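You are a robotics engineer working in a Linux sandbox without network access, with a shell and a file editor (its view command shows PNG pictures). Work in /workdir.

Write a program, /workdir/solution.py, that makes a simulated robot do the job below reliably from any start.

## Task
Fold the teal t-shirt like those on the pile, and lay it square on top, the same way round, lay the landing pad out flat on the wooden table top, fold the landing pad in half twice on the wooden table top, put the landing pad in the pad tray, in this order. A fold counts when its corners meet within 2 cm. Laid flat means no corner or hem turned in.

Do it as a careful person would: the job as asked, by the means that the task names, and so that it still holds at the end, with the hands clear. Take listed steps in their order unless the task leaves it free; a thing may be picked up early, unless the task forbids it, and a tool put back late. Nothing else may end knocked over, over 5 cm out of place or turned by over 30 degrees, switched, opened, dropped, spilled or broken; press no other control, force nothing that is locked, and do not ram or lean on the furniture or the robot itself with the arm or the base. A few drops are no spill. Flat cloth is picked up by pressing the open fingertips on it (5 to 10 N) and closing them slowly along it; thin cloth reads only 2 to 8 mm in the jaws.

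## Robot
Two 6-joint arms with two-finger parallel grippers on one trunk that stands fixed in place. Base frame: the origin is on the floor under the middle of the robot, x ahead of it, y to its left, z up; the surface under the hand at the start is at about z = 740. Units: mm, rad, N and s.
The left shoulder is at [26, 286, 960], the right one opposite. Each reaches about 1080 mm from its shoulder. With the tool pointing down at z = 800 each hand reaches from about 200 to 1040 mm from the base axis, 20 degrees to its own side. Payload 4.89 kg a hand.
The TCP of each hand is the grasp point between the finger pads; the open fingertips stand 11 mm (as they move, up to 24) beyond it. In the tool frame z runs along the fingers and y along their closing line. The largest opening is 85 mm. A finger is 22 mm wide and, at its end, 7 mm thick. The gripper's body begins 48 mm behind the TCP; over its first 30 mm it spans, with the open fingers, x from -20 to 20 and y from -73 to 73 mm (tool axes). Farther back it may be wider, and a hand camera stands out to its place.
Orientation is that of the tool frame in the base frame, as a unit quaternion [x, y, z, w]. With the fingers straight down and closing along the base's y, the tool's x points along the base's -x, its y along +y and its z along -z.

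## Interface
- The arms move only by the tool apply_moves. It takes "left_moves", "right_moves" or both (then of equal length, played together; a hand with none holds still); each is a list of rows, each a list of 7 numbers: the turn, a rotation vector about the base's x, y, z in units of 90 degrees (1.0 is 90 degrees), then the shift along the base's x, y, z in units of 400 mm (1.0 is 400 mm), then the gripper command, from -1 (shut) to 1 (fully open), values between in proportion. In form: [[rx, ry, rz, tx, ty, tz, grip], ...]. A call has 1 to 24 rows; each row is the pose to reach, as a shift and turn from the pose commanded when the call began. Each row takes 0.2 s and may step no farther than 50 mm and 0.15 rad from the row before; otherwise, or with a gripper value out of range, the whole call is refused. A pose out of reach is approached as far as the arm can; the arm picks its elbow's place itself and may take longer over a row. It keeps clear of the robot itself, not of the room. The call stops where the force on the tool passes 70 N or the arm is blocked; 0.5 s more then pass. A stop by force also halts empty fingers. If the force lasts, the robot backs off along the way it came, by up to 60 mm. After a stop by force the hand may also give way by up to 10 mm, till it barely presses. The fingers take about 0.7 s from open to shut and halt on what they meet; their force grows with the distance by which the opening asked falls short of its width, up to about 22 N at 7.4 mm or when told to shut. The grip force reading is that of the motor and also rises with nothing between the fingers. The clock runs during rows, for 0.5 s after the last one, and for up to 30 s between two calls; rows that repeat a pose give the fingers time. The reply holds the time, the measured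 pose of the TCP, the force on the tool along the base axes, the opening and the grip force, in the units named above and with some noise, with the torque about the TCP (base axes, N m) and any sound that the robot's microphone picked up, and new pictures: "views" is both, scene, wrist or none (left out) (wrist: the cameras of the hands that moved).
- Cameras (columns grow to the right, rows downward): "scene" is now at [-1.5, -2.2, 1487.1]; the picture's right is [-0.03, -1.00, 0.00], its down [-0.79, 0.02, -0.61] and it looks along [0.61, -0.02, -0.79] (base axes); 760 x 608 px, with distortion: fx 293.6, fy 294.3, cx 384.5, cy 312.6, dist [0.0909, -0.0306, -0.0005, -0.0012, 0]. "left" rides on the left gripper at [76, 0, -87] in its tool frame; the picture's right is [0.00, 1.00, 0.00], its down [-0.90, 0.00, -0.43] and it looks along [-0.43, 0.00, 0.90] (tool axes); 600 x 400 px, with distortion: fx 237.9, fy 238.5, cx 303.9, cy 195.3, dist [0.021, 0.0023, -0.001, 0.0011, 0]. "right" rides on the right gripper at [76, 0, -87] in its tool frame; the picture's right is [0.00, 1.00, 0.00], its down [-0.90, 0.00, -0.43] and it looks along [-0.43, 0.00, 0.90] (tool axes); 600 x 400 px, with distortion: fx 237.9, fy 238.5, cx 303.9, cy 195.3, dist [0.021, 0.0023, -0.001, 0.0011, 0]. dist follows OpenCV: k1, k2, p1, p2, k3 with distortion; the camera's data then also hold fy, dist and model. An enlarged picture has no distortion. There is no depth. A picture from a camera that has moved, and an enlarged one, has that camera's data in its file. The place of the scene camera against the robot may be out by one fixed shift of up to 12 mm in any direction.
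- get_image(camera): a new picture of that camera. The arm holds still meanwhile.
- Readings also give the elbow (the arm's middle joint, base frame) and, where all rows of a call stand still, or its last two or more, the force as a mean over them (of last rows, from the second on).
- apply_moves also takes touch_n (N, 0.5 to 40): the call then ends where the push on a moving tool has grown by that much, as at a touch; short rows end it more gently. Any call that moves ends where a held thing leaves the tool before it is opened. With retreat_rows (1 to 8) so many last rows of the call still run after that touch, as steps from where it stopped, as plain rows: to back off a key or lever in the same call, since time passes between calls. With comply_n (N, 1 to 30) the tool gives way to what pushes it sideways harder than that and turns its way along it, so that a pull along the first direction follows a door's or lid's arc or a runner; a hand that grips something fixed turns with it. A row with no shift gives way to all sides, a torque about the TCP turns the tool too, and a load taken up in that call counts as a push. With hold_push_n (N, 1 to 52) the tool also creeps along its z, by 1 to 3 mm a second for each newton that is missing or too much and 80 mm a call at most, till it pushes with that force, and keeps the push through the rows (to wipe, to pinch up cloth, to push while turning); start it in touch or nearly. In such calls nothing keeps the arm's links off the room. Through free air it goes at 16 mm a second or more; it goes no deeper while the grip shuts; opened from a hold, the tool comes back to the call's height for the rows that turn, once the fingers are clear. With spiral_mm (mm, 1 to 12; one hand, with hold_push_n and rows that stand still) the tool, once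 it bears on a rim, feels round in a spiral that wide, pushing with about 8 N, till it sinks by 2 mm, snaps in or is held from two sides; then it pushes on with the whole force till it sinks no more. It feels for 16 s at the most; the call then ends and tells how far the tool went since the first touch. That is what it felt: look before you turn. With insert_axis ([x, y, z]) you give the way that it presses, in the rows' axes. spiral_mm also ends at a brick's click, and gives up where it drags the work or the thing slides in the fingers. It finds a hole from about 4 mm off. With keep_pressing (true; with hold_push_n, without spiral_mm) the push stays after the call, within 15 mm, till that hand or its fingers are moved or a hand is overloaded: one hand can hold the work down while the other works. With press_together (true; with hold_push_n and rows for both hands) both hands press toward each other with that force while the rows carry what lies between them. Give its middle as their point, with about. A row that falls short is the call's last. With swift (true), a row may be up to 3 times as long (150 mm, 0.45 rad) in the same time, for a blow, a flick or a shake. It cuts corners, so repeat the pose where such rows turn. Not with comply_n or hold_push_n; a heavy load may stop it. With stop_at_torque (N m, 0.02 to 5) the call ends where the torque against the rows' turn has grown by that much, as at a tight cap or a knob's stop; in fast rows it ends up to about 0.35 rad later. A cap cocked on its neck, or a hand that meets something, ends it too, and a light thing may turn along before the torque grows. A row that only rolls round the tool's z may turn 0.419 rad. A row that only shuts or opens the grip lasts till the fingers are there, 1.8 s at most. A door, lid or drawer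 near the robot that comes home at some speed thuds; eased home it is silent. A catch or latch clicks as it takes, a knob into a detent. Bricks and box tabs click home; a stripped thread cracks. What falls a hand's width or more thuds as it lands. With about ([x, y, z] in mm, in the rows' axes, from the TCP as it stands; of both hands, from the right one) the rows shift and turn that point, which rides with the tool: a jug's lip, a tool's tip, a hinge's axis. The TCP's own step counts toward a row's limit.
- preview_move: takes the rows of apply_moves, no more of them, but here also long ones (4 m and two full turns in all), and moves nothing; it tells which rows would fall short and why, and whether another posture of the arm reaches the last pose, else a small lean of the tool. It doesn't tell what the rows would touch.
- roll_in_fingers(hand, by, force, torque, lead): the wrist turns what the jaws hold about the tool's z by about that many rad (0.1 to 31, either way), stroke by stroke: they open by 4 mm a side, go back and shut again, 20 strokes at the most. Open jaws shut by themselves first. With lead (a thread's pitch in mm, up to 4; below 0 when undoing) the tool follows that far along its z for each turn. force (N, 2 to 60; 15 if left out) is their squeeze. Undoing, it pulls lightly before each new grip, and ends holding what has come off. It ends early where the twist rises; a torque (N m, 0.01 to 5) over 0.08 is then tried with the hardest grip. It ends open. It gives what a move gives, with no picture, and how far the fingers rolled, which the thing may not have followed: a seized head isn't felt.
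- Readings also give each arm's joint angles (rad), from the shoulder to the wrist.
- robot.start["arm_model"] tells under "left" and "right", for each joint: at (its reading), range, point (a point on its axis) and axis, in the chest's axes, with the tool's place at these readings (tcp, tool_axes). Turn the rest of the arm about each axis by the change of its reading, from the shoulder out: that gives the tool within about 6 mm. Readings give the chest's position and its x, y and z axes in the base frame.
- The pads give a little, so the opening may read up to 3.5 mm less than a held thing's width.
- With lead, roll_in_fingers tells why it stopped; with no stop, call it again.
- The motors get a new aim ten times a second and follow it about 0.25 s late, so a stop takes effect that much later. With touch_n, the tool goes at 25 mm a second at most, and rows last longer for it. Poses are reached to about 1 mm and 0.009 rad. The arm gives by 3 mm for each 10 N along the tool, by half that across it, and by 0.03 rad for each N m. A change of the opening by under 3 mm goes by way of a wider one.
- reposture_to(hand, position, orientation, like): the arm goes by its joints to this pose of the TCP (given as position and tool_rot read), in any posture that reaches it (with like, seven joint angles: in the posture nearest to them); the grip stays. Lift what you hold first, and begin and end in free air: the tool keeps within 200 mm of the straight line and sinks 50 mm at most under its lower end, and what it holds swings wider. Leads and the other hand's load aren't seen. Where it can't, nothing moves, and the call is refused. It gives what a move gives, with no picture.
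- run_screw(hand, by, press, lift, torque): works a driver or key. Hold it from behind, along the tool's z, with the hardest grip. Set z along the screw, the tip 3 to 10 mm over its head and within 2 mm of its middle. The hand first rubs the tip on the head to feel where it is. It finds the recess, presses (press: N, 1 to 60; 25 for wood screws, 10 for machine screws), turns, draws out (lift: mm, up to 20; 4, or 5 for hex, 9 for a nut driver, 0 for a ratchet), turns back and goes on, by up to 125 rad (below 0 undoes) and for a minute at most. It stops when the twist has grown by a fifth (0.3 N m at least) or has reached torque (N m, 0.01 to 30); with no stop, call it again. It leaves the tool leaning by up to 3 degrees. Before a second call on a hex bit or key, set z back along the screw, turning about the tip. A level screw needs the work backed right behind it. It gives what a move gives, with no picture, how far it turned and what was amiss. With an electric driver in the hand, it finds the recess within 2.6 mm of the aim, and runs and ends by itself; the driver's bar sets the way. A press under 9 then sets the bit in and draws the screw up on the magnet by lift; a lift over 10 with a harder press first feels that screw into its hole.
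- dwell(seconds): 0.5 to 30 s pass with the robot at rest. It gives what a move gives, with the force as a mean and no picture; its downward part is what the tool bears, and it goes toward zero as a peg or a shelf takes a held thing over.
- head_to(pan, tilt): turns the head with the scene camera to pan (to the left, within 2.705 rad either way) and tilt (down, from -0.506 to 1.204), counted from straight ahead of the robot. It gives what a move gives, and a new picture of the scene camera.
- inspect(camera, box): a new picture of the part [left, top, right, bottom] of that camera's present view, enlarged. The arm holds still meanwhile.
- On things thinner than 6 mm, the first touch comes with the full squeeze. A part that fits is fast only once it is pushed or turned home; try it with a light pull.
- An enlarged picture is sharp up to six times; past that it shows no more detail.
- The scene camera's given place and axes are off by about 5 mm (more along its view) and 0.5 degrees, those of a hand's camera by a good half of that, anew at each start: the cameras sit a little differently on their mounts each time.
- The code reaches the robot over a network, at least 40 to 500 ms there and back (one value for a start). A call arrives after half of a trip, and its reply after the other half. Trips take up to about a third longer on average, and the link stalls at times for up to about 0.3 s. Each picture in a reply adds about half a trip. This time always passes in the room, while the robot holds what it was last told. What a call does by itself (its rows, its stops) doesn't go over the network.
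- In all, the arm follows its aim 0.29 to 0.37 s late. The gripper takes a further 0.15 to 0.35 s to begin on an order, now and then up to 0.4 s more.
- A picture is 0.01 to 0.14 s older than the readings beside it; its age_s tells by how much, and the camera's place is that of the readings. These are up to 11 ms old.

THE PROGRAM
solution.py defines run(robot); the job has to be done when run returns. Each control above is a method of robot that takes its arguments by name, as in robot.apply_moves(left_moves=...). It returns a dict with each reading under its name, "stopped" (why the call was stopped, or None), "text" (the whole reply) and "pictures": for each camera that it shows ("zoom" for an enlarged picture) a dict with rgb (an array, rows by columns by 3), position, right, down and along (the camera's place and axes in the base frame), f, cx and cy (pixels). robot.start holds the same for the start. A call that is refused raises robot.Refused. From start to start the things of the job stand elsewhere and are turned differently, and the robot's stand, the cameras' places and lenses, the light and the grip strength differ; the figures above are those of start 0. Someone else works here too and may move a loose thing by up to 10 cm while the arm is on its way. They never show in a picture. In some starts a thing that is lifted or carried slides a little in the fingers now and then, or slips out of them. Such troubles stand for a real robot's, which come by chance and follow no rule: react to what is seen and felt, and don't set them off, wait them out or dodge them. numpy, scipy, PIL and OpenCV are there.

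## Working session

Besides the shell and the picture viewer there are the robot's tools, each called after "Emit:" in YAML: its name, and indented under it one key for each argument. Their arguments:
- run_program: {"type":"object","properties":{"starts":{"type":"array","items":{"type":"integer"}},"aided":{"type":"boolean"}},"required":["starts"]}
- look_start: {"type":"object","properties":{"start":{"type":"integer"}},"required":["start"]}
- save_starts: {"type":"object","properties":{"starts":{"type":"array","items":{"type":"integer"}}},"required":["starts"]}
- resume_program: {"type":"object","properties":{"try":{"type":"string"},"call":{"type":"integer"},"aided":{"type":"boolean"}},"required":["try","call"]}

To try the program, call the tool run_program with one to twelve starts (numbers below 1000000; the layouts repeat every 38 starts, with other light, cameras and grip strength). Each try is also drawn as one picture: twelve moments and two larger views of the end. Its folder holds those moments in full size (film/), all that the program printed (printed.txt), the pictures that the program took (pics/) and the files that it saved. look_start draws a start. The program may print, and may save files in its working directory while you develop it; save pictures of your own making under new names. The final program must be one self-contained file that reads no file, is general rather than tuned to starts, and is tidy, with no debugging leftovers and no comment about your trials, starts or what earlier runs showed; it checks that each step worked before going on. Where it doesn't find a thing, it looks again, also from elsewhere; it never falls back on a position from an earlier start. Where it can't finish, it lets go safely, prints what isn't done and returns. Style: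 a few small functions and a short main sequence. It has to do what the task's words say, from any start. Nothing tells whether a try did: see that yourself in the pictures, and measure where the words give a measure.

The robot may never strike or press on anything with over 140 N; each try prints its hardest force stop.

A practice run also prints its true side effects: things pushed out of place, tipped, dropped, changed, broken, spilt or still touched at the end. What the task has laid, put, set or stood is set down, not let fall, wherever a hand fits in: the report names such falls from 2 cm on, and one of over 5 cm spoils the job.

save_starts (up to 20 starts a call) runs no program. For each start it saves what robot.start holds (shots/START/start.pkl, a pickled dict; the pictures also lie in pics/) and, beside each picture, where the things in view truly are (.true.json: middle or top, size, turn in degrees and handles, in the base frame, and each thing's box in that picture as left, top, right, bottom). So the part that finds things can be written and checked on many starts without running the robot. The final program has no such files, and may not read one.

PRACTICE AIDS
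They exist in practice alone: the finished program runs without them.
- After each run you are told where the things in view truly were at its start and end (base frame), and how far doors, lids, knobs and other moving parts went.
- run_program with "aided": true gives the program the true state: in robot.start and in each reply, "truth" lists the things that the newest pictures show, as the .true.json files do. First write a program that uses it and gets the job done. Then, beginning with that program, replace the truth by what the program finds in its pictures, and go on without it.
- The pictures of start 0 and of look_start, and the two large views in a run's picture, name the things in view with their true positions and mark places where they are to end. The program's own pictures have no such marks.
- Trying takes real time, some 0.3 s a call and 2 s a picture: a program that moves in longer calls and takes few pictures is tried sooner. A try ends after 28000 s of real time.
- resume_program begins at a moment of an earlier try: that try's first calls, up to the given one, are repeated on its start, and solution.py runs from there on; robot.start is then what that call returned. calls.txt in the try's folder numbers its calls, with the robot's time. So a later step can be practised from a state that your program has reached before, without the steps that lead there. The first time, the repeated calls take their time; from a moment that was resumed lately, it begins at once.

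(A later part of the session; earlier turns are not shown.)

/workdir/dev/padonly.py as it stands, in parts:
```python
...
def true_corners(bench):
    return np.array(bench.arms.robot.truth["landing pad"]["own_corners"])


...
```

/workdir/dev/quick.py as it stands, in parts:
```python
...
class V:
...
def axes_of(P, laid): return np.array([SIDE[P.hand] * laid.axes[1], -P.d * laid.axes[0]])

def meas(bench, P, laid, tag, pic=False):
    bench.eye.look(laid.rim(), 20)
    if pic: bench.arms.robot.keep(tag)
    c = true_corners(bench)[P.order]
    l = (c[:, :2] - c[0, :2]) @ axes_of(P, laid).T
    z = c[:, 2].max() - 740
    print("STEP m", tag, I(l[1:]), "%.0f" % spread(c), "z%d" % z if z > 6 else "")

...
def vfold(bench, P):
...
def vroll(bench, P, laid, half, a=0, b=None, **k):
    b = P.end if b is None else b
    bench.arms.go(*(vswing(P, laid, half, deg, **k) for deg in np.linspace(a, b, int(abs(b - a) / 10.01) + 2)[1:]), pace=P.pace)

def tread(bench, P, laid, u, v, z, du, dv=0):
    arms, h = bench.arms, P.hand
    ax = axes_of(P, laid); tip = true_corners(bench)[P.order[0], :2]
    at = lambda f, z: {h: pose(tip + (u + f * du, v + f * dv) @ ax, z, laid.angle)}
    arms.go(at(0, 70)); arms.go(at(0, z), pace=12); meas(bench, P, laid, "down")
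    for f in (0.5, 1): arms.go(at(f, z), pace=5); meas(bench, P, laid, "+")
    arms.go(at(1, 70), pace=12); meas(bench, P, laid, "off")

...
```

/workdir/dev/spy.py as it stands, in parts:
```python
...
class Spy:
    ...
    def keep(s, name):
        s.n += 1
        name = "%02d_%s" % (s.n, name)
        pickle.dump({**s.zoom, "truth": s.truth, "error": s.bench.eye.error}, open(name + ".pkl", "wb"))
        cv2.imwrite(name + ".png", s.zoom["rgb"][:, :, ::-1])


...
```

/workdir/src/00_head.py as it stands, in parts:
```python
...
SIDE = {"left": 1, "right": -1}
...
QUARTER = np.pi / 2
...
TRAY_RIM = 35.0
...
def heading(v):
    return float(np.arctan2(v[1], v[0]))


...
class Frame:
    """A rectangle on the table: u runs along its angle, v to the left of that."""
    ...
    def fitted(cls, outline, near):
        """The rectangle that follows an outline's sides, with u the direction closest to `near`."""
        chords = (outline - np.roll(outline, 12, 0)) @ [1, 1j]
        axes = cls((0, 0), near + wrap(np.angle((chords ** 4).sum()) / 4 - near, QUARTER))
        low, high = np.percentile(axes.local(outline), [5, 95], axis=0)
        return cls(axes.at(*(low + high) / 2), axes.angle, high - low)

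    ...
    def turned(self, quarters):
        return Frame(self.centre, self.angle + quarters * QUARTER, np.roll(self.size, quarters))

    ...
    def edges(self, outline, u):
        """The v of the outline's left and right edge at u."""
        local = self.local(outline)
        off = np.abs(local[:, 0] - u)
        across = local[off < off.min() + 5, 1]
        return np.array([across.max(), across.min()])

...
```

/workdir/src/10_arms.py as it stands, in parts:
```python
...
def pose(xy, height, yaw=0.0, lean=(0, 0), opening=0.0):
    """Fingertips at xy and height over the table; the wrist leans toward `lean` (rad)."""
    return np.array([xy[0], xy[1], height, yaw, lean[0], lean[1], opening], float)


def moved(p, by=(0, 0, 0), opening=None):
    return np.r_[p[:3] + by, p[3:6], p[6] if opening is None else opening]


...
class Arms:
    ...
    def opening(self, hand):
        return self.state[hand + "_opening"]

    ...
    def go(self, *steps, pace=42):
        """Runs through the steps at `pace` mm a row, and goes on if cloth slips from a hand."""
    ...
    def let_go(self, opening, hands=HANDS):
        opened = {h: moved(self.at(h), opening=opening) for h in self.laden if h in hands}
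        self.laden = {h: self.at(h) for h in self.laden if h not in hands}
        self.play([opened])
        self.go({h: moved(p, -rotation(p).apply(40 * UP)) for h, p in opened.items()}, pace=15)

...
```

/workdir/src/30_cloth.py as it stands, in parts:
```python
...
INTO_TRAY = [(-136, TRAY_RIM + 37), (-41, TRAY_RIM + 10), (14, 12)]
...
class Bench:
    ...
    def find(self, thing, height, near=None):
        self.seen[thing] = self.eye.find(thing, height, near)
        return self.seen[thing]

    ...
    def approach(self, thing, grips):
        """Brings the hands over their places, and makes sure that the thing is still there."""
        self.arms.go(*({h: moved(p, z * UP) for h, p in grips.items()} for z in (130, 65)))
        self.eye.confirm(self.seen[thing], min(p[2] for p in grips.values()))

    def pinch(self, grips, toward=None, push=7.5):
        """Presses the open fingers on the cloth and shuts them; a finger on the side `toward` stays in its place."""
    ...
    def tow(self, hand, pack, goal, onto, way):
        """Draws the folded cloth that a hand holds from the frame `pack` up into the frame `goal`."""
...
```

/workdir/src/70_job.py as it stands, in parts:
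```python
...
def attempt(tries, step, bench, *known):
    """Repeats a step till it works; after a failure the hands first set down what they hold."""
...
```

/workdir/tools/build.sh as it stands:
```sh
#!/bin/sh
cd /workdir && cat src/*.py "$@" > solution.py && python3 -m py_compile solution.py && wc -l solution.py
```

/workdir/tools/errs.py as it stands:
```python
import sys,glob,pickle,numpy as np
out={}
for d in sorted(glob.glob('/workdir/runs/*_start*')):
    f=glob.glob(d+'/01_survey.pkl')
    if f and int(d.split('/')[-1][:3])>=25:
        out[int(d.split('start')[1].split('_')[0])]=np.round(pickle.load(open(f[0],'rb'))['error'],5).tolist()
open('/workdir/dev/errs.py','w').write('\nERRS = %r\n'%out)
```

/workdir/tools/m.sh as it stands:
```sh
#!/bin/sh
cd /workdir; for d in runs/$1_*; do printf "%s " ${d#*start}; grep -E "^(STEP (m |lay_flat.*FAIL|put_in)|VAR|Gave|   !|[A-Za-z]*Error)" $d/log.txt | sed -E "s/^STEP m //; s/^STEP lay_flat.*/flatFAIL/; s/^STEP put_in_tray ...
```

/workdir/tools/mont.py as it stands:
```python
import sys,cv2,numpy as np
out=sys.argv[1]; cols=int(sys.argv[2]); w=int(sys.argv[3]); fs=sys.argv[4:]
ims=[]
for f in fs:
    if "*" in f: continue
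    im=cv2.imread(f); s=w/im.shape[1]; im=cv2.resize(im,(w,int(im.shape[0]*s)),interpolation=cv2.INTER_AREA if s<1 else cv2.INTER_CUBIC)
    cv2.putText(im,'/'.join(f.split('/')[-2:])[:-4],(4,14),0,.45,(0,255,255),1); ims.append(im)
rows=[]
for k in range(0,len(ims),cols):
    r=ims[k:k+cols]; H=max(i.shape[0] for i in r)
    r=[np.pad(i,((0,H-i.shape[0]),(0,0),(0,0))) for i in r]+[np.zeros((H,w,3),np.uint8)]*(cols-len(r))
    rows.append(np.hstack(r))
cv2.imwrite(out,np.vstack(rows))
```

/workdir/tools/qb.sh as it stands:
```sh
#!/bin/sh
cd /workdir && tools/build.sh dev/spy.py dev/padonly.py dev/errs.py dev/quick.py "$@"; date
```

Emit:
run_program:
  starts: [76,78,79,80,116,117,118,140,89,92,98,114]
  aided: true

```text
start 76: the program ran to its end; ended at 156 s after 77 calls; force stops 0; side effects: none; picture: runs/059_start76/film.png
truly, at the start (base frame, mm): teal t-shirt middle [606.0, -300.0, 742.0], its own corners (two of the hem, then the upper outer ends) [[375.0, -133.0, 742.0], [375.0, -466.0, 742.0], [721.0, -552.0, 743.0], [721.0, -47.0, 743.0]], the middle of its top edge [809.0, -300.0, 742.0], 100% lying open; landing pad middle [520.0, 118.0, 741.0], its own corners [[302.0, 285.0, 731.0], [355.0, -93.0, 741.0], [729.0, -44.0, 744.0], [675.0, 334.0, 741.0]], 100% lying open; wooden table top top [705.0, -300.0, 740.0], turned -90.0 degrees; pad tray top [910.0, 336.0, 744.0], turned -171.0 degrees
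truly, at the end (base frame, mm): teal t-shirt middle [548.0, -924.0, 773.0], its own corners (two of the hem, then the upper outer ends) [[502.0, -950.0, 742.0], [497.0, -1000.0, 742.0], [540.0, -983.0, 741.0], [518.0, -879.0, 741.0]], the middle of its top edge [615.0, -1001.0, 749.0], 20% lying open; landing pad middle [911.0, 331.0, 749.0], its own corners [[823.0, 236.0, 751.0], [833.0, 236.0, 745.0], [819.0, 240.0, 747.0], [830.0, 246.0, 749.0]], 27% lying open; wooden table top top [705.0, -300.0, 740.0], turned -90.0 degrees; pad tray top [910.0, 336.0, 744.0], turned -171.0 degrees; folded teal t-shirt middle [545.0, -704.0, 771.0], turned -89.0 degrees; folded teal t-shirt middle [555.0, -700.0, 750.0], turned -91.0 degrees

start 78: the program ran to its end; ended at 181 s after 78 calls; force stops 0; side effects: none; picture: runs/059_start78/film.png
truly, at the start (base frame, mm): teal t-shirt middle [506.0, -150.0, 742.0], its own corners (two of the hem, then the upper outer ends) [[275.0, 17.0, 742.0], [275.0, -317.0, 742.0], [621.0, -402.0, 743.0], [621.0, 102.0, 743.0]], the middle of its top edge [709.0, -150.0, 742.0], 100% lying open; landing pad middle [399.0, 246.0, 740.0], its own corners [[210.0, 445.0, 731.0], [207.0, 63.0, 728.0], [581.0, 54.0, 747.0], [586.0, 435.0, 741.0]], 100% lying open; wooden table top top [605.0, -150.0, 740.0], turned -90.0 degrees; pad tray top [803.0, 288.0, 744.0], turned -163.0 degrees; pad tray middle [803.0, 288.0, 757.0], turned -163.0 degrees; folded teal t-shirt middle [445.0, -555.0, 771.0], turned -89.0 degrees; folded teal t-shirt middle [455.0, -551.0, 750.0], turned -91.0 degrees
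truly, at the end (base frame, mm): teal t-shirt middle [441.0, -782.0, 775.0], its own corners (two of the hem, then the upper outer ends) [[388.0, -753.0, 742.0], [359.0, -836.0, 742.0], [446.0, -860.0, 741.0], [428.0, -730.0, 741.0]], the middle of its top edge [516.0, -716.0, 746.0], 21% lying open; landing pad middle [815.0, 277.0, 748.0], its own corners [[747.0, 165.0, 748.0], [762.0, 166.0, 745.0], [744.0, 165.0, 745.0], [768.0, 171.0, 748.0]], 27% lying open; wooden table top top [605.0, -150.0, 740.0], turned -90.0 degrees; pad tray top [803.0, 288.0, 744.0], turned -163.0 degrees; folded teal t-shirt middle [445.0, -555.0, 771.0], turned -89.0 degrees; folded teal t-shirt middle [455.0, -551.0, 750.0], turned -91.0 degrees

start 79: the program ran to its end; ended at 166 s after 74 calls; force stops 0; side effects: none; picture: runs/059_start79/film.png
truly, at the start (base frame, mm): teal t-shirt middle [606.0, -150.0, 742.0], its own corners (two of the hem, then the upper outer ends) [[375.0, 17.0, 742.0], [375.0, -316.0, 742.0], [721.0, -402.0, 743.0], [721.0, 102.0, 743.0]], the middle of its top edge [809.0, -150.0, 742.0], 100% lying open; landing pad middle [483.0, 261.0, 739.0], its own corners [[313.0, 435.0, 686.0], [313.0, 56.0, 731.0], [686.0, 92.0, 748.0], [644.0, 471.0, 741.0]], 100% lying open; wooden table top top [705.0, -150.0, 740.0], turned -90.0 degrees; pad tray top [868.0, 253.0, 744.0], turned 1.0 degrees; pad tray middle [868.0, 253.0, 757.0], turned 1.0 degrees; folded teal t-shirt middle [545.0, -555.0, 771.0], turned -89.0 degrees; folded teal t-shirt middle [555.0, -551.0, 750.0], turned -91.0 degrees
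truly, at the end (base frame, mm): teal t-shirt middle [550.0, -773.0, 772.0], its own corners (two of the hem, then the upper outer ends) [[484.0, -797.0, 742.0], [481.0, -864.0, 742.0], [540.0, -849.0, 741.0], [526.0, -726.0, 741.0]], the middle of its top edge [587.0, -853.0, 750.0], 21% lying open; landing pad middle [881.0, 273.0, 749.0], its own corners [[980.0, 204.0, 749.0], [974.0, 182.0, 745.0], [971.0, 168.0, 746.0], [969.0, 240.0, 748.0]], 28% lying open; wooden table top top [705.0, -150.0, 740.0], turned -90.0 degrees; pad tray top [868.0, 253.0, 744.0], turned 1.0 degrees; folded teal t-shirt middle [545.0, -555.0, 771.0], turned -89.0 degrees; folded teal t-shirt middle [555.0, -551.0, 750.0], turned -91.0 degrees

start 80: the program ran to its end; ended at 169 s after 85 calls; force stops 0; side effects: none; picture: runs/059_start80/film.png
truly, at the start (base frame, mm): teal t-shirt middle [606.0, -300.0, 742.0], its own corners (two of the hem, then the upper outer ends) [[375.0, -133.0, 742.0], [375.0, -466.0, 742.0], [721.0, -552.0, 743.0], [721.0, -47.0, 742.0]], the middle of its top edge [809.0, -300.0, 742.0], 100% lying open; landing pad middle [531.0, 105.0, 741.0], its own corners [[324.0, 289.0, 741.0], [350.0, -92.0, 741.0], [727.0, -72.0, 746.0], [702.0, 308.0, 741.0]], 100% lying open; wooden table top top [705.0, -300.0, 740.0], turned -90.0 degrees; pad tray top [895.0, 173.0, 744.0], turned -64.0 degrees; pad tray middle [895.0, 173.0, 757.0], turned -64.0 degrees; folded teal t-shirt middle [545.0, -704.0, 771.0], turned -89.0 degrees; folded teal t-shirt middle [555.0, -700.0, 750.0], turned -91.0 degrees
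truly, at the end (base frame, mm): teal t-shirt middle [544.0, -934.0, 775.0], its own corners (two of the hem, then the upper outer ends) [[480.0, -933.0, 741.0], [441.0, -937.0, 742.0], [543.0, -1044.0, 741.0], [545.0, -917.0, 741.0]], the middle of its top edge [610.0, -938.0, 742.0], 19% lying open; landing pad middle [916.0, 164.0, 749.0], its own corners [[875.0, 42.0, 750.0], [880.0, 46.0, 745.0], [866.0, 43.0, 746.0], [883.0, 51.0, 748.0]], 28% lying open; wooden table top top [705.0, -300.0, 740.0], turned -90.0 degrees; pad tray top [895.0, 173.0, 744.0], turned -64.0 degrees; folded teal t-shirt middle [545.0, -704.0, 771.0], turned -89.0 degrees; folded teal t-shirt middle [555.0, -700.0, 750.0], turned -91.0 degrees

start 116: the program ran to its end; ended at 183 s after 84 calls; force stops 0; side effects: none; picture: runs/059_start116/film.png
truly, at the start (base frame, mm): teal t-shirt middle [506.0, -150.0, 742.0], its own corners (two of the hem, then the upper outer ends) [[275.0, 17.0, 742.0], [275.0, -317.0, 742.0], [621.0, -402.0, 743.0], [621.0, 102.0, 743.0]], the middle of its top edge [709.0, -150.0, 742.0], 100% lying open; landing pad middle [399.0, 246.0, 740.0], its own corners [[210.0, 445.0, 731.0], [207.0, 63.0, 728.0], [581.0, 54.0, 747.0], [586.0, 435.0, 741.0]], 100% lying open; wooden table top top [605.0, -150.0, 740.0], turned -90.0 degrees; pad tray top [803.0, 288.0, 744.0], turned -163.0 degrees; pad tray middle [803.0, 288.0, 757.0], turned -163.0 degrees
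truly, at the end (base frame, mm): teal t-shirt middle [445.0, -789.0, 775.0], its own corners (two of the hem, then the upper outer ends) [[400.0, -775.0, 741.0], [354.0, -837.0, 741.0], [462.0, -897.0, 741.0], [432.0, -735.0, 741.0]], the middle of its top edge [489.0, -730.0, 743.0], 20% lying open; landing pad middle [825.0, 272.0, 749.0], its own corners [[810.0, 156.0, 767.0], [771.0, 160.0, 745.0], [754.0, 154.0, 745.0], [784.0, 162.0, 748.0]], 29% lying open; wooden table top top [605.0, -150.0, 740.0], turned -90.0 degrees; pad tray top [803.0, 288.0, 744.0], turned -163.0 degrees; folded teal t-shirt middle [445.0, -555.0, 771.0], turned -89.0 degrees; folded teal t-shirt middle [455.0, -551.0, 750.0], turned -91.0 degrees

start 117: the program ran to its end; ended at 139 s after 75 calls; force stops 0; side effects: landing pad is still touched; picture: runs/059_start117/film.png
truly, at the start (base frame, mm): teal t-shirt middle [606.0, -150.0, 742.0], its own corners (two of the hem, then the upper outer ends) [[375.0, 17.0, 742.0], [375.0, -316.0, 742.0], [721.0, -402.0, 743.0], [721.0, 102.0, 743.0]], the middle of its top edge [809.0, -150.0, 742.0], 100% lying open; landing pad middle [483.0, 261.0, 739.0], its own corners [[313.0, 435.0, 686.0], [313.0, 56.0, 731.0], [686.0, 92.0, 748.0], [644.0, 471.0, 741.0]], 100% lying open; wooden table top top [705.0, -150.0, 740.0], turned -90.0 degrees; pad tray top [868.0, 253.0, 744.0], turned 1.0 degrees; pad tray middle [868.0, 253.0, 757.0], turned 1.0 degrees; folded teal t-shirt middle [545.0, -555.0, 771.0], turned -89.0 degrees; folded teal t-shirt middle [555.0, -551.0, 750.0], turned -91.0 degrees
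truly, at the end (base frame, mm): teal t-shirt middle [547.0, -772.0, 776.0], its own corners (two of the hem, then the upper outer ends) [[466.0, -767.0, 742.0], [476.0, -848.0, 742.0], [535.0, -830.0, 741.0], [552.0, -721.0, 741.0]], the middle of its top edge [575.0, -832.0, 742.0], 18% lying open; landing pad middle [489.0, -115.0, 745.0], its own corners [[544.0, -236.0, 741.0], [524.0, -225.0, 741.0], [516.0, -236.0, 742.0], [519.0, -237.0, 743.0]], 27% lying open; wooden table top top [705.0, -150.0, 740.0], turned -90.0 degrees; pad tray top [868.0, 253.0, 744.0], turned 1.0 degrees; folded teal t-shirt middle [545.0, -555.0, 771.0], turned -89.0 degrees; folded teal t-shirt middle [555.0, -551.0, 750.0], turned -91.0 degrees

start 118: the program ran to its end; ended at 151 s after 83 calls; force stops 0; side effects: none; picture: runs/059_start118/film.png
truly, at the start (base frame, mm): teal t-shirt middle [606.0, -300.0, 742.0], its own corners (two of the hem, then the upper outer ends) [[375.0, -133.0, 742.0], [375.0, -467.0, 742.0], [721.0, -552.0, 743.0], [721.0, -48.0, 742.0]], the middle of its top edge [809.0, -300.0, 742.0], 100% lying open; landing pad middle [531.0, 105.0, 741.0], its own corners [[324.0, 289.0, 741.0], [350.0, -92.0, 741.0], [727.0, -73.0, 746.0], [702.0, 308.0, 741.0]], 100% lying open; wooden table top top [705.0, -300.0, 740.0], turned -90.0 degrees; pad tray top [895.0, 173.0, 744.0], turned -64.0 degrees; pad tray middle [895.0, 173.0, 757.0], turned -64.0 degrees
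truly, at the end (base frame, mm): teal t-shirt middle [550.0, -930.0, 778.0], its own corners (two of the hem, then the upper outer ends) [[467.0, -893.0, 741.0], [474.0, -985.0, 742.0], [558.0, -1010.0, 741.0], [549.0, -887.0, 741.0]], the middle of its top edge [584.0, -890.0, 742.0], 18% lying open; landing pad middle [908.0, 167.0, 748.0], its own corners [[857.0, 42.0, 749.0], [865.0, 53.0, 745.0], [858.0, 54.0, 747.0], [860.0, 53.0, 748.0]], 27% lying open; wooden table top top [705.0, -300.0, 740.0], turned -90.0 degrees; pad tray top [895.0, 173.0, 744.0], turned -64.0 degrees; folded teal t-shirt middle [545.0, -705.0, 771.0], turned -89.0 degrees; folded teal t-shirt middle [555.0, -701.0, 750.0], turned -91.0 degrees

start 140: the program ran to its end; ended at 159 s after 84 calls; force stops 0; side effects: none; picture: runs/059_start140/film.png
truly, at the start (base frame, mm): teal t-shirt middle [656.0, -150.0, 742.0], its own corners (two of the hem, then the upper outer ends) [[425.0, 17.0, 742.0], [425.0, -316.0, 742.0], [771.0, -402.0, 743.0], [771.0, 102.0, 743.0]], the middle of its top edge [859.0, -150.0, 742.0], 100% lying open; landing pad middle [526.0, 272.0, 737.0], its own corners [[388.0, 513.0, 741.0], [364.0, 145.0, 656.0], [652.0, 39.0, 741.0], [752.0, 408.0, 741.0]], 98% lying open; wooden table top top [755.0, -150.0, 740.0], turned -90.0 degrees; pad tray top [966.0, 351.0, 744.0], turned 84.0 degrees; pad tray middle [966.0, 351.0, 757.0], turned 84.0 degrees
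truly, at the end (base frame, mm): teal t-shirt middle [597.0, -765.0, 779.0], its own corners (two of the hem, then the upper outer ends) [[542.0, -714.0, 742.0], [519.0, -806.0, 742.0], [609.0, -782.0, 741.0], [605.0, -714.0, 741.0]], the middle of its top edge [683.0, -783.0, 742.0], 16% lying open; landing pad middle [975.0, 350.0, 748.0], its own corners [[1062.0, 251.0, 750.0], [1048.0, 257.0, 745.0], [1039.0, 240.0, 745.0], [1042.0, 239.0, 747.0]], 28% lying open; wooden table top top [755.0, -150.0, 740.0], turned -90.0 degrees; pad tray top [966.0, 351.0, 744.0], turned 84.0 degrees; folded teal t-shirt middle [595.0, -555.0, 771.0], turned -89.0 degrees; folded teal t-shirt middle [605.0, -551.0, 750.0], turned -91.0 degrees

start 89: the program ran to its end; ended at 164 s after 83 calls; force stops 0; side effects: none; picture: runs/059_start89/film.png
truly, at the start (base frame, mm): teal t-shirt middle [656.0, -150.0, 742.0], its own corners (two of the hem, then the upper outer ends) [[425.0, 17.0, 742.0], [425.0, -316.0, 742.0], [771.0, -402.0, 743.0], [771.0, 102.0, 743.0]], the middle of its top edge [859.0, -150.0, 742.0], 100% lying open; landing pad middle [537.0, 264.0, 739.0], its own corners [[363.0, 434.0, 687.0], [367.0, 57.0, 738.0], [742.0, 98.0, 748.0], [695.0, 477.0, 741.0]], 100% lying open; wooden table top top [755.0, -150.0, 740.0], turned -90.0 degrees; pad tray top [918.0, 357.0, 744.0], turned -106.0 degrees; folded teal t-shirt middle [595.0, -555.0, 771.0], turned -89.0 degrees; folded teal t-shirt middle [605.0, -551.0, 750.0], turned -91.0 degrees
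truly, at the end (base frame, mm): teal t-shirt middle [601.0, -786.0, 776.0], its own corners (two of the hem, then the upper outer ends) [[524.0, -765.0, 741.0], [508.0, -842.0, 742.0], [612.0, -864.0, 741.0], [584.0, -756.0, 741.0]], the middle of its top edge [610.0, -736.0, 749.0], 18% lying open; landing pad middle [916.0, 364.0, 749.0], its own corners [[966.0, 255.0, 751.0], [964.0, 249.0, 745.0], [955.0, 242.0, 746.0], [965.0, 256.0, 748.0]], 28% lying open; wooden table top top [755.0, -150.0, 740.0], turned -90.0 degrees; pad tray top [918.0, 357.0, 744.0], turned -105.0 degrees; folded teal t-shirt middle [595.0, -555.0, 771.0], turned -89.0 degrees; folded teal t-shirt middle [605.0, -551.0, 750.0], turned -91.0 degrees

start 92: the program ran to its end; ended at 150 s after 74 calls; force stops 1, the hardest at 70 N; side effects: landing pad is still touched; picture: runs/059_start92/film.png
truly, at the start (base frame, mm): teal t-shirt middle [606.0, -200.0, 742.0], its own corners (two of the hem, then the upper outer ends) [[375.0, -33.0, 742.0], [375.0, -366.0, 742.0], [721.0, -452.0, 743.0], [721.0, 52.0, 743.0]], the middle of its top edge [809.0, -200.0, 742.0], 100% lying open; landing pad middle [511.0, 218.0, 741.0], its own corners [[309.0, 405.0, 733.0], [327.0, 24.0, 741.0], [705.0, 38.0, 751.0], [685.0, 418.0, 741.0]], 100% lying open; wooden table top top [705.0, -200.0, 740.0], turned -90.0 degrees; pad tray top [870.0, 402.0, 744.0], turned 13.0 degrees
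truly, at the end (base frame, mm): teal t-shirt middle [544.0, -807.0, 766.0], its own corners (two of the hem, then the upper outer ends) [[477.0, -821.0, 742.0], [467.0, -904.0, 742.0], [548.0, -898.0, 741.0], [545.0, -788.0, 741.0]], the middle of its top edge [568.0, -880.0, 770.0], 23% lying open; landing pad middle [515.0, -79.0, 746.0], its own corners [[560.0, -199.0, 746.0], [541.0, -193.0, 741.0], [545.0, -203.0, 743.0], [556.0, -187.0, 744.0]], 26% lying open; wooden table top top [705.0, -200.0, 740.0], turned -90.0 degrees; pad tray top [870.0, 402.0, 744.0], turned 13.0 degrees; folded teal t-shirt middle [545.0, -605.0, 771.0], turned -89.0 degrees; folded teal t-shirt middle [555.0, -601.0, 750.0], turned -91.0 degrees

start 98: the program ran to its end; ended at 132 s after 67 calls; force stops 0; side effects: none; picture: runs/059_start98/film.png
truly, at the start (base frame, mm): teal t-shirt middle [656.0, -250.0, 742.0], its own corners (two of the hem, then the upper outer ends) [[425.0, -83.0, 742.0], [425.0, -416.0, 742.0], [771.0, -502.0, 743.0], [771.0, 3.0, 743.0]], the middle of its top edge [859.0, -250.0, 742.0], 100% lying open; landing pad middle [545.0, 165.0, 739.0], its own corners [[396.0, 399.0, 741.0], [366.0, 26.0, 683.0], [683.0, -58.0, 753.0], [764.0, 313.0, 741.0]], 100% lying open; wooden table top top [755.0, -250.0, 740.0], turned -90.0 degrees; pad tray top [905.0, 350.0, 744.0], turned 34.0 degrees; pad tray middle [905.0, 350.0, 757.0], turned 34.0 degrees; folded teal t-shirt middle [595.0, -654.0, 771.0], turned -89.0 degrees; folded teal t-shirt middle [605.0, -650.0, 750.0], turned -91.0 degrees
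truly, at the end (base frame, mm): teal t-shirt middle [602.0, -892.0, 771.0], its own corners (two of the hem, then the upper outer ends) [[528.0, -849.0, 741.0], [516.0, -928.0, 742.0], [610.0, -966.0, 741.0], [593.0, -821.0, 741.0]], the middle of its top edge [641.0, -849.0, 742.0], 18% lying open; landing pad middle [530.0, 31.0, 746.0], its own corners [[431.0, 107.0, 743.0], [475.0, 146.0, 741.0], [448.0, 137.0, 741.0], [439.0, 98.0, 741.0]], 30% lying open; wooden table top top [755.0, -250.0, 740.0], turned -90.0 degrees; pad tray top [905.0, 350.0, 744.0], turned 34.0 degrees; folded teal t-shirt middle [595.0, -654.0, 771.0], turned -89.0 degrees; folded teal t-shirt middle [605.0, -650.0, 750.0], turned -91.0 degrees

start 114: the program ran to its end; ended at 139 s after 59 calls; force stops 0; side effects: none; picture: runs/059_start114/film.png
truly, at the start (base frame, mm): teal t-shirt middle [606.0, -300.0, 742.0], its own corners (two of the hem, then the upper outer ends) [[375.0, -133.0, 742.0], [375.0, -466.0, 742.0], [721.0, -552.0, 743.0], [721.0, -47.0, 743.0]], the middle of its top edge [809.0, -300.0, 742.0], 100% lying open; landing pad middle [520.0, 118.0, 741.0], its own corners [[302.0, 285.0, 731.0], [355.0, -93.0, 741.0], [729.0, -44.0, 744.0], [675.0, 334.0, 741.0]], 100% lying open; wooden table top top [705.0, -300.0, 740.0], turned -90.0 degrees; pad tray top [910.0, 336.0, 744.0], turned -171.0 degrees; folded teal t-shirt middle [545.0, -704.0, 771.0], turned -89.0 degrees
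truly, at the end (base frame, mm): teal t-shirt middle [554.0, -928.0, 777.0], its own corners (two of the hem, then the upper outer ends) [[467.0, -897.0, 742.0], [459.0, -981.0, 742.0], [567.0, -1016.0, 741.0], [543.0, -873.0, 741.0]], the middle of its top edge [604.0, -900.0, 742.0], 19% lying open; landing pad middle [493.0, 30.0, 746.0], its own corners [[400.0, 122.0, 743.0], [409.0, 121.0, 744.0], [411.0, 126.0, 745.0], [413.0, 113.0, 741.0]], 27% lying open; wooden table top top [705.0, -300.0, 740.0], turned -90.0 degrees; pad tray top [910.0, 336.0, 744.0], turned -171.0 degrees; folded teal t-shirt middle [545.0, -704.0, 771.0], turned -89.0 degrees; folded teal t-shirt middle [555.0, -700.0, 750.0], turned -91.0 degrees
```

```bash
cd /workdir; tools/m.sh 059; python3 tools/mont.py my/m.png 4 400 runs/059_*/*_end.png
```

```text
114 {ends:(-0.3,-0.3),out:10,end:183,high:45,then:ou20,hand:right,d:-1,hang:(-0.6,0.6)};pairs [-9,-14] [-2,-8] #48;roll (-9,-13 -2,-5 -5,-4) 16;ou20 (-9,-13 -8,-5 -13,-3) 16;
116 {ends:(-0.6,0.3),out:-15,high:40,then:an185,T:[(145,60,16,14)]};pairs [-9,-4] [-18,-5] #48;roll (-13,0 25,-14 -4,-11) 40;an185 (-13,0 14,-4 -18,3) 32;down (-13,0 14,-4 -17,3) 31;+ (-13,0 14,-4 -8,-2) 27;+ (-13,0 14,-4 -4,-3) 27;off (-13,0 14,-4 -4,-3) 27;TRAY (-18,-1 13,-2 36,-16) max 60 FAIL the pad is not inside the tray;Gave up the pad is not inside the tray;
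117 {high:45,T:[(135,95,12,14)]};pairs [-12,0] [-17,-6] #49;roll (-13,2 -12,-2 -30,-3) 30;down (-13,2 -12,-1 -31,-2) 31;+ (-13,2 -12,-1 -26,-3) 26;+ (-13,2 -12,-1 -15,-8) 17;off (-13,2 -12,-1 -14,-9) 17;TRAY (-11,8 -12,5 -11,-20) max 28 FAIL a pinch missed the cloth;Gave up a pinch missed the cloth;
118 {high:45,T:[(140,140,16,12,12)]};pairs [-9,1] [-15,-4] #49;roll (-9,3 -2,0 -25,1) 25;down (-9,3 -1,0 -24,0) 24;+ (-9,3 -1,0 -23,1) 23;+ (-10,2 -1,0 -19,1) 19;off (-9,3 -1,0 -19,1) 19;TRAY (-6,4 -4,2 -12,-6) max 14 ok;
140 {high:45,T:[(135,60,12,14)]};pairs [-13,3] [-23,-9] #49;roll (-15,4 -13,0 -32,1) 32;down (-15,4 -13,0 -32,1) 32;+ (-15,4 -12,-1 -25,-1) 25;+ (-15,4 -13,0 -15,-7) 17;off (-15,4 -13,0 -15,-8) 17;TRAY (-18,7 -18,4 -5,-15) max 26 ok;
76 {out:-10,rad:-15,then:an182};pairs [-9,3] [-19,-5] #49;roll (-11,4 -2,0 -28,-1) 28;an182 (-11,4 -7,4 -33,6) 34;TRAY (-13,6 -1,10 -10,2) max 15 ok;
78 {out:-20,rad:-15,then:an182};pairs [-10,0] [-17,-4] #50;roll (-14,4 11,-1 -13,0) 26;an182 (-14,4 8,3 -18,5) 25;TRAY (-17,4 7,3 -15,4) max 25 ok;
79 {out:-30,rad:-15,high:45};pairs [-10,1] [-18,-5] #49;roll (-11,1 68,3 3,-1) 79;TRAY (-14,3 58,4 22,-6) max 72 ok;
80 {ends:(-0.6,0),out:-10,rad:-15,high:45,then:an183,T:[(135,25,12,14)]};pairs [-7,-2] [-16,-4] #49;roll (-9,1 14,-6 -7,-4) 24;an183 (-9,1 5,1 -19,6) 25;down (-9,1 5,1 -19,6) 25;+ (-9,1 5,1 -14,4) 20;+ (-9,1 5,1 -6,-1) 15;off (-9,1 5,1 -7,-2) 15;TRAY (-14,3 5,3 -6,-1) max 19 ok;
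89 {hang:(-0.3,0.3),out:-15,high:45,T:[(120,60,9,14)]};pairs [-2,0] [-17,1] #49;roll (-6,4 7,-2 -15,-4) 22;down (-5,4 7,-2 -15,-2) 21;+ (-5,3 7,-2 -11,-4) 18;+ (-4,3 7,-2 -11,-4) 17;off (-6,4 7,-2 -11,-4) 18;TRAY (-9,7 7,1 6,0) max 18 ok;
92 {hang:(0,0.6),out:-15,high:45,lean:0};   ! call 27 stopped in row 7 (left hand):the force on the tool passed its limit at 70 N (the readings are from after the stop); the commanded pose is;pairs [-5,-10] [-13,-4] #57;roll (-7,-8 13,-10 -7,-15) 21;TRAY (2,-11 16,2 17,-10) max 21 FAIL a pinch missed the cloth;Gave up a pinch missed the cloth;
98 {ends:(0.1,-0.6),us:(-10,-4),out:16,end:184,then:ou26,hand:right,d:-1,hang:(-0.6,0.6)};pairs [-8,-9] [-7,-8] #56;roll (-9,-8 -43,35 -32,6) 55;ou26 (-9,-8 -48,36 -39,9) 60;
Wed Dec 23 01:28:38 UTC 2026
```

View /workdir/my/m.png

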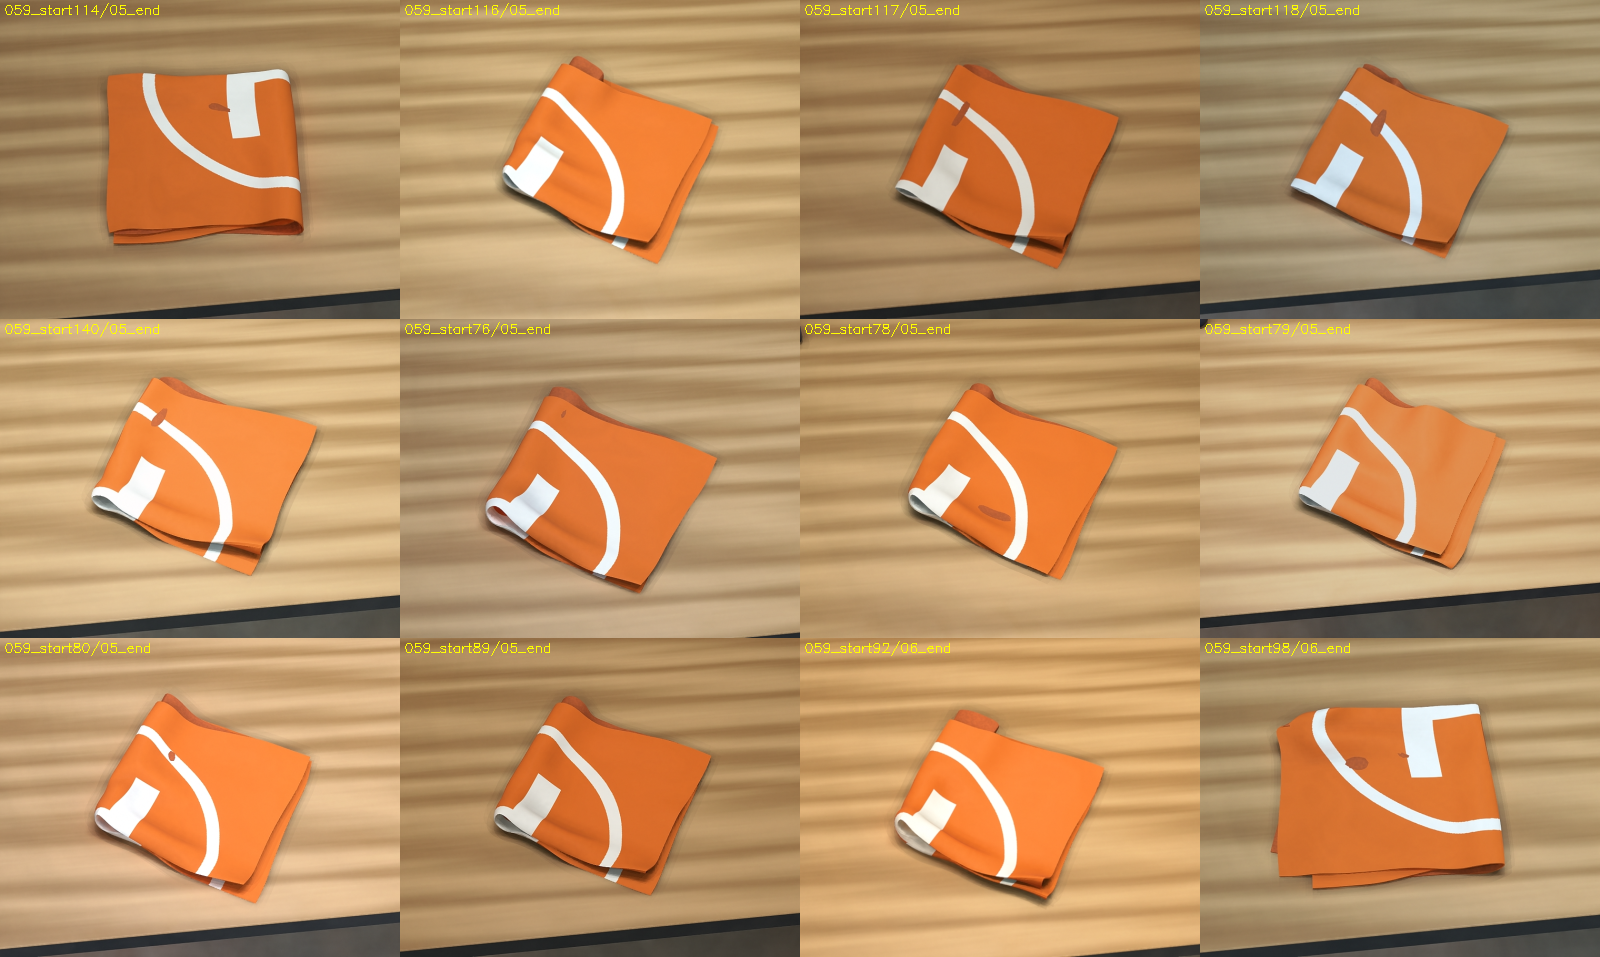

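```bash
cd /workdir
python3 tools/mont.py my/m.png 5 320 runs/059_*/*put_in_tray.png; for k in 117 92 89 80 76; do sed -n '/BEGIN put_in/,$p' runs/059_start$k/log.txt | grep -v BEGIN | sed -E 's/ r \[.*//; s/ w=[0-9]+//; s/^ +//' | cut -c1-90 | grep -v STEP| tr '\n' '|'; echo; done
```

```text
#71 t=133 l [527,-35,841] F[0,0,0] o44.2 g0|#73 t=135 l [531,-31,768] F[-1,0,0] o44.2 g0|hold #74 t=137 l [522,-47,767] F[2,1,7] o0.1 g36|TRUE land [[[544,-236,741],[524,-225,741],[516,-236,742],[519,-237,743]],None,785,0.27]|#75 t=138 l [522,-47,768] F[2,0,5] o0.1 g36|Gave up a pinch missed the cloth|
#70 t=145 l [563,0,838] F[-1,-1,0] o44.3 g0|#72 t=146 l [561,-1,769] F[1,-1,4] o44.7 g1|TRUE land [[[554,-203,747],[541,-194,741],[544,-204,743],[556,-187,744]],None,786,0.27]|hold #73 t=148 l [553,-17,767] F[2,3,7] o0.0 g29|TRUE land [[[560,-199,746],[541,-193,741],[545,-203,743],[556,-187,744]],None,792,0.26]|#74 t=150 l [552,-17,768] F[1,1,4] o0.0 g30|Gave up a pinch missed the cloth|
#71 t=141 l [589,-2,839] F[0,0,0] o44.3 g0|#73 t=142 l [590,-3,769] F[0,-1,2] o44.3 g0|hold #74 t=145 l [582,-18,768] F[2,3,8] o5.1 g24|TRUE land [[[577,-199,746],[579,-196,741],[574,-199,742],[584,-192,744]],None,779,0.25]|#75 t=146 l [582,-18,768] F[1,2,6] o5.1 g25|#76 t=151 l [866,134,833] F[0,0,1] o4.7 g25|TRUE land [[[833,-20,746],[835,-18,741],[830,-20,742],[841,-15,744]],None,831,0.21]|#78 t=157 l [946,434,777] F[0,0,1] o4.7 g25|TRUE land [[[966,255,750],[964,249,745],[955,242,746],[965,256,748]],None,790,0.26]|#79 t=158 l [946,434,777] F[0,0,0] o29.5 g0|#80 t=160 l [946,435,816] F[1,-1,0] o29.5 g0|#81 t=164 l [560,580,1066] F[0,0,0] o0.2 g18|
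#73 t=145 l [531,-3,838] F[0,1,0] o44.5 g0|#75 t=147 l [530,-1,768] F[0,0,1] o44.5 g0|hold #76 t=149 l [521,-17,769] F[0,2,10] o6.8 g31|#77 t=151 l [520,-17,770] F[1,2,9] o6.8 g31|#78 t=154 l [698,64,832] F[0,1,0] o4.1 g30|TRUE land [[[625,-81,746],[631,-76,741],[621,-81,743],[633,-72,744]],None,829,0.22]|#80 t=160 l [978,200,778] F[-1,0,4] o4.7 g31|TRUE land [[[874,42,750],[878,45,745],[864,42,746],[881,51,748]],None,787,0.26]|#81 t=162 l [979,200,778] F[-1,0,1] o30.4 g0|#82 t=164 l [972,203,815] F[-1,0,1] o30.4 g0|#83 t=168 l [560,578,1063] F[0,0,-1] o0.4 g24|
#65 t=131 l [562,-13,836] F[1,-1,0] o44.5 g0|#67 t=133 l [560,-14,769] F[0,0,0] o44.0 g0|hold #68 t=135 l [551,-29,767] F[1,3,10] o3.3 g26|TRUE land [[[537,-213,746],[553,-197,741],[543,-206,742],[543,-201,744]],None,777,0.25]|#69 t=137 l [551,-29,768] F[1,1,6] o3.3 g27|#70 t=142 l [683,282,833] F[0,0,0] o2.7 g27|TRUE land [[[597,148,747],[620,152,741],[608,149,742],[610,155,744]],None,843,0.21]|#72 t=148 l [989,334,776] F[0,-1,1] o2.7 g27|TRUE land [[[825,236,751],[834,236,745],[820,240,747],[831,246,748]],None,795,0.26]|#73 t=149 l [988,334,776] F[1,0,0] o30.1 g0|#74 t=150 l [984,334,816] F[-1,0,0] o30.1 g0|#75 t=155 l [562,578,1065] F[-1,0,0] o0.0 g22|
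```

View /workdir/my/m.png

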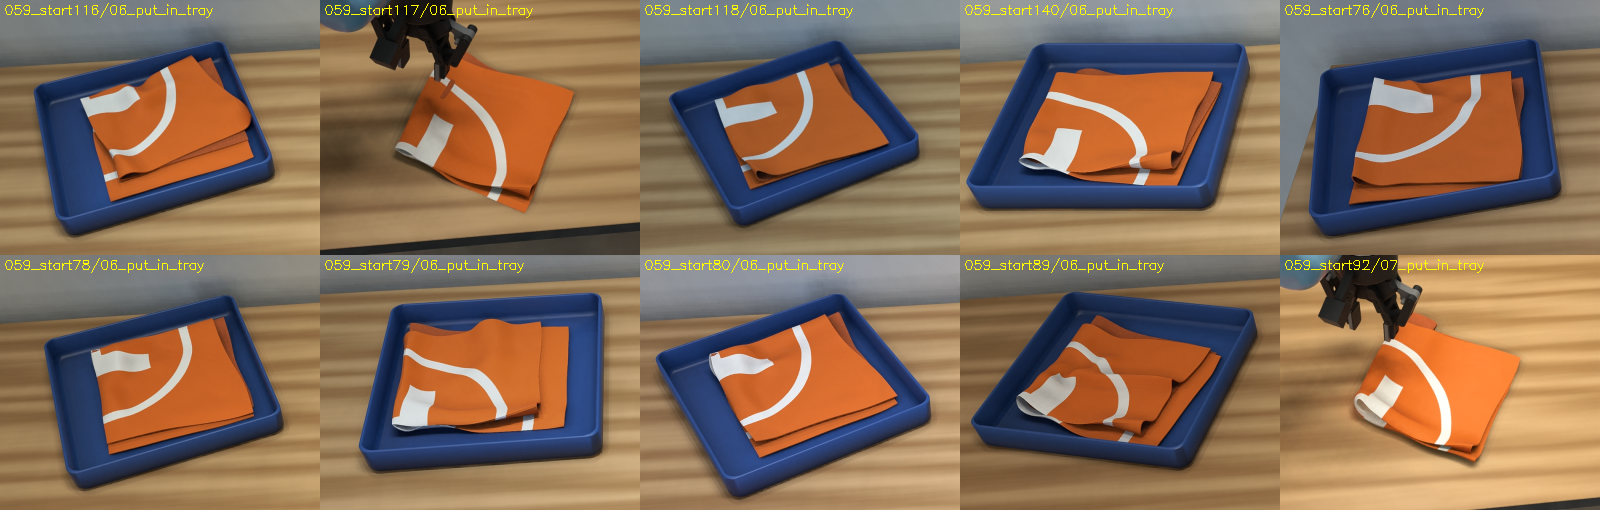

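```bash
cd /workdir; cp dev/x.py dev/v59.py
cat >> dev/quick.py <<'E'

def tread(bench, P, laid, u, v, z, du, dv=0, tag="tread"):
    arms, h = bench.arms, P.hand
    ax = axes_of(P, laid); tip = true_corners(bench)[P.order[0], :2]
    at = lambda f, z: {h: pose(tip + (u + f * du, v + f * dv) @ ax, z, laid.angle)}
    arms.go(at(0, 110), at(0, 50)); arms.go(at(0, z), at(0, z), at(0.5, z), at(1, z), at(1, z), at(1, z), at(1, 60), pace=12); meas(bench, P, laid, tag)

def vtow(bench, P, pack):
    outline = bench.seen["pad"]
    tray = Frame.fitted(bench.find("tray", TRAY_RIM - 10), heading(bench.seen["tray"].mean(0) - pack.at(-200)))
    IN, WIDE, TV, LEAN = P.G[:4]
    fold = pack.turned(-1).edges(outline, -TV)[0]
    grip = {"left": pose(pack.at(fold - IN + WIDE / 2, TV), 8, pack.angle - QUARTER, LEAN * pack.axes[0], WIDE)}
    bench.approach("pad", grip)
    bench.pinch(grip, None if "sym" in P.G else pack.centre)
    meas(bench, P, pack.turned(-1), "turn%.1f o%.1f" % (tray.angle - pack.angle, bench.arms.opening("left")))
    conf = bench.eye.confirm
    bench.eye.confirm = lambda *a: meas(bench, P, Frame(bench.arms.at("left")[:2] - 80 * tray.axes[0], tray.angle - QUARTER, (200, 200)), "o%.1f" % bench.arms.opening("left"), True)
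    bench.tow("left", pack, Frame(tray.at(0, 0), tray.angle), "tray", [(-150, TRAY_RIM + 20), (-41, TRAY_RIM), (14, 12)] if "low" in P.G else INTO_TRAY)
    bench.eye.confirm = conf
    bench.arms.go({"left": moved(bench.arms.at("left"), (0, 150, 150))})
    meas(bench, P, tray.turned(-1), "TRAY", True)
    return tray.turned(-1)

def trial(bench):
    print("VAR", P.G)
    attempt(3, lay_flat, bench)
    laid, half = vfold(bench, P)
    vroll(bench, P, laid, half); meas(bench, P, laid, "roll")
    bench.arms.let_go(26)
    tread(bench, P, laid, *P.T)
    pack = Frame.fitted(bench.find("pad", 10), laid.angle + SIDE[P.hand] * QUARTER); bench.arms.robot.keep("table")
    laid = vtow(bench, P, pack)
    for t in P.TT: tread(bench, P, laid, *t, tag=str(t))
    bench.find("pad", 10); bench.arms.robot.keep("end")
E
cat > dev/x.py <<'E'

STARTS = [76, 78, 79, 80, 116, 117, 118, 140, 89, 92, 98, 114]
VAR = STARTS.index(K); BUDGET = 230
G = [(34, 54, 0, 0), (42, 62, 0, 0), (50, 70, 0, 0), (34, 54, 30, 0), (42, 62, 30, 0), (42, 62, 55, 0), (42, 62, 0, 0.3), (42, 62, 30, 0.3), (45, 60, 15, 0, "sym"), (42, 62, 15, 0, "low"), (50, 70, 30, 0, "low"), (36, 56, 55, 0, "low")][VAR]
TT = [[(135, 80, 16, -12, 0)], [(135, 80, 16, 0, 12)], [(50, 150, 14, 0, 12)]][VAR % 3]
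P = V(hang=(-0.3, 0.3), out=-5, rad=-10, high=45, T=(135, 110, 12, 12, 3), G=G, TT=TT)
E
tools/qb.sh dev/x.py
```

```text
1176 solution.py
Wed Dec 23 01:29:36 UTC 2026
```

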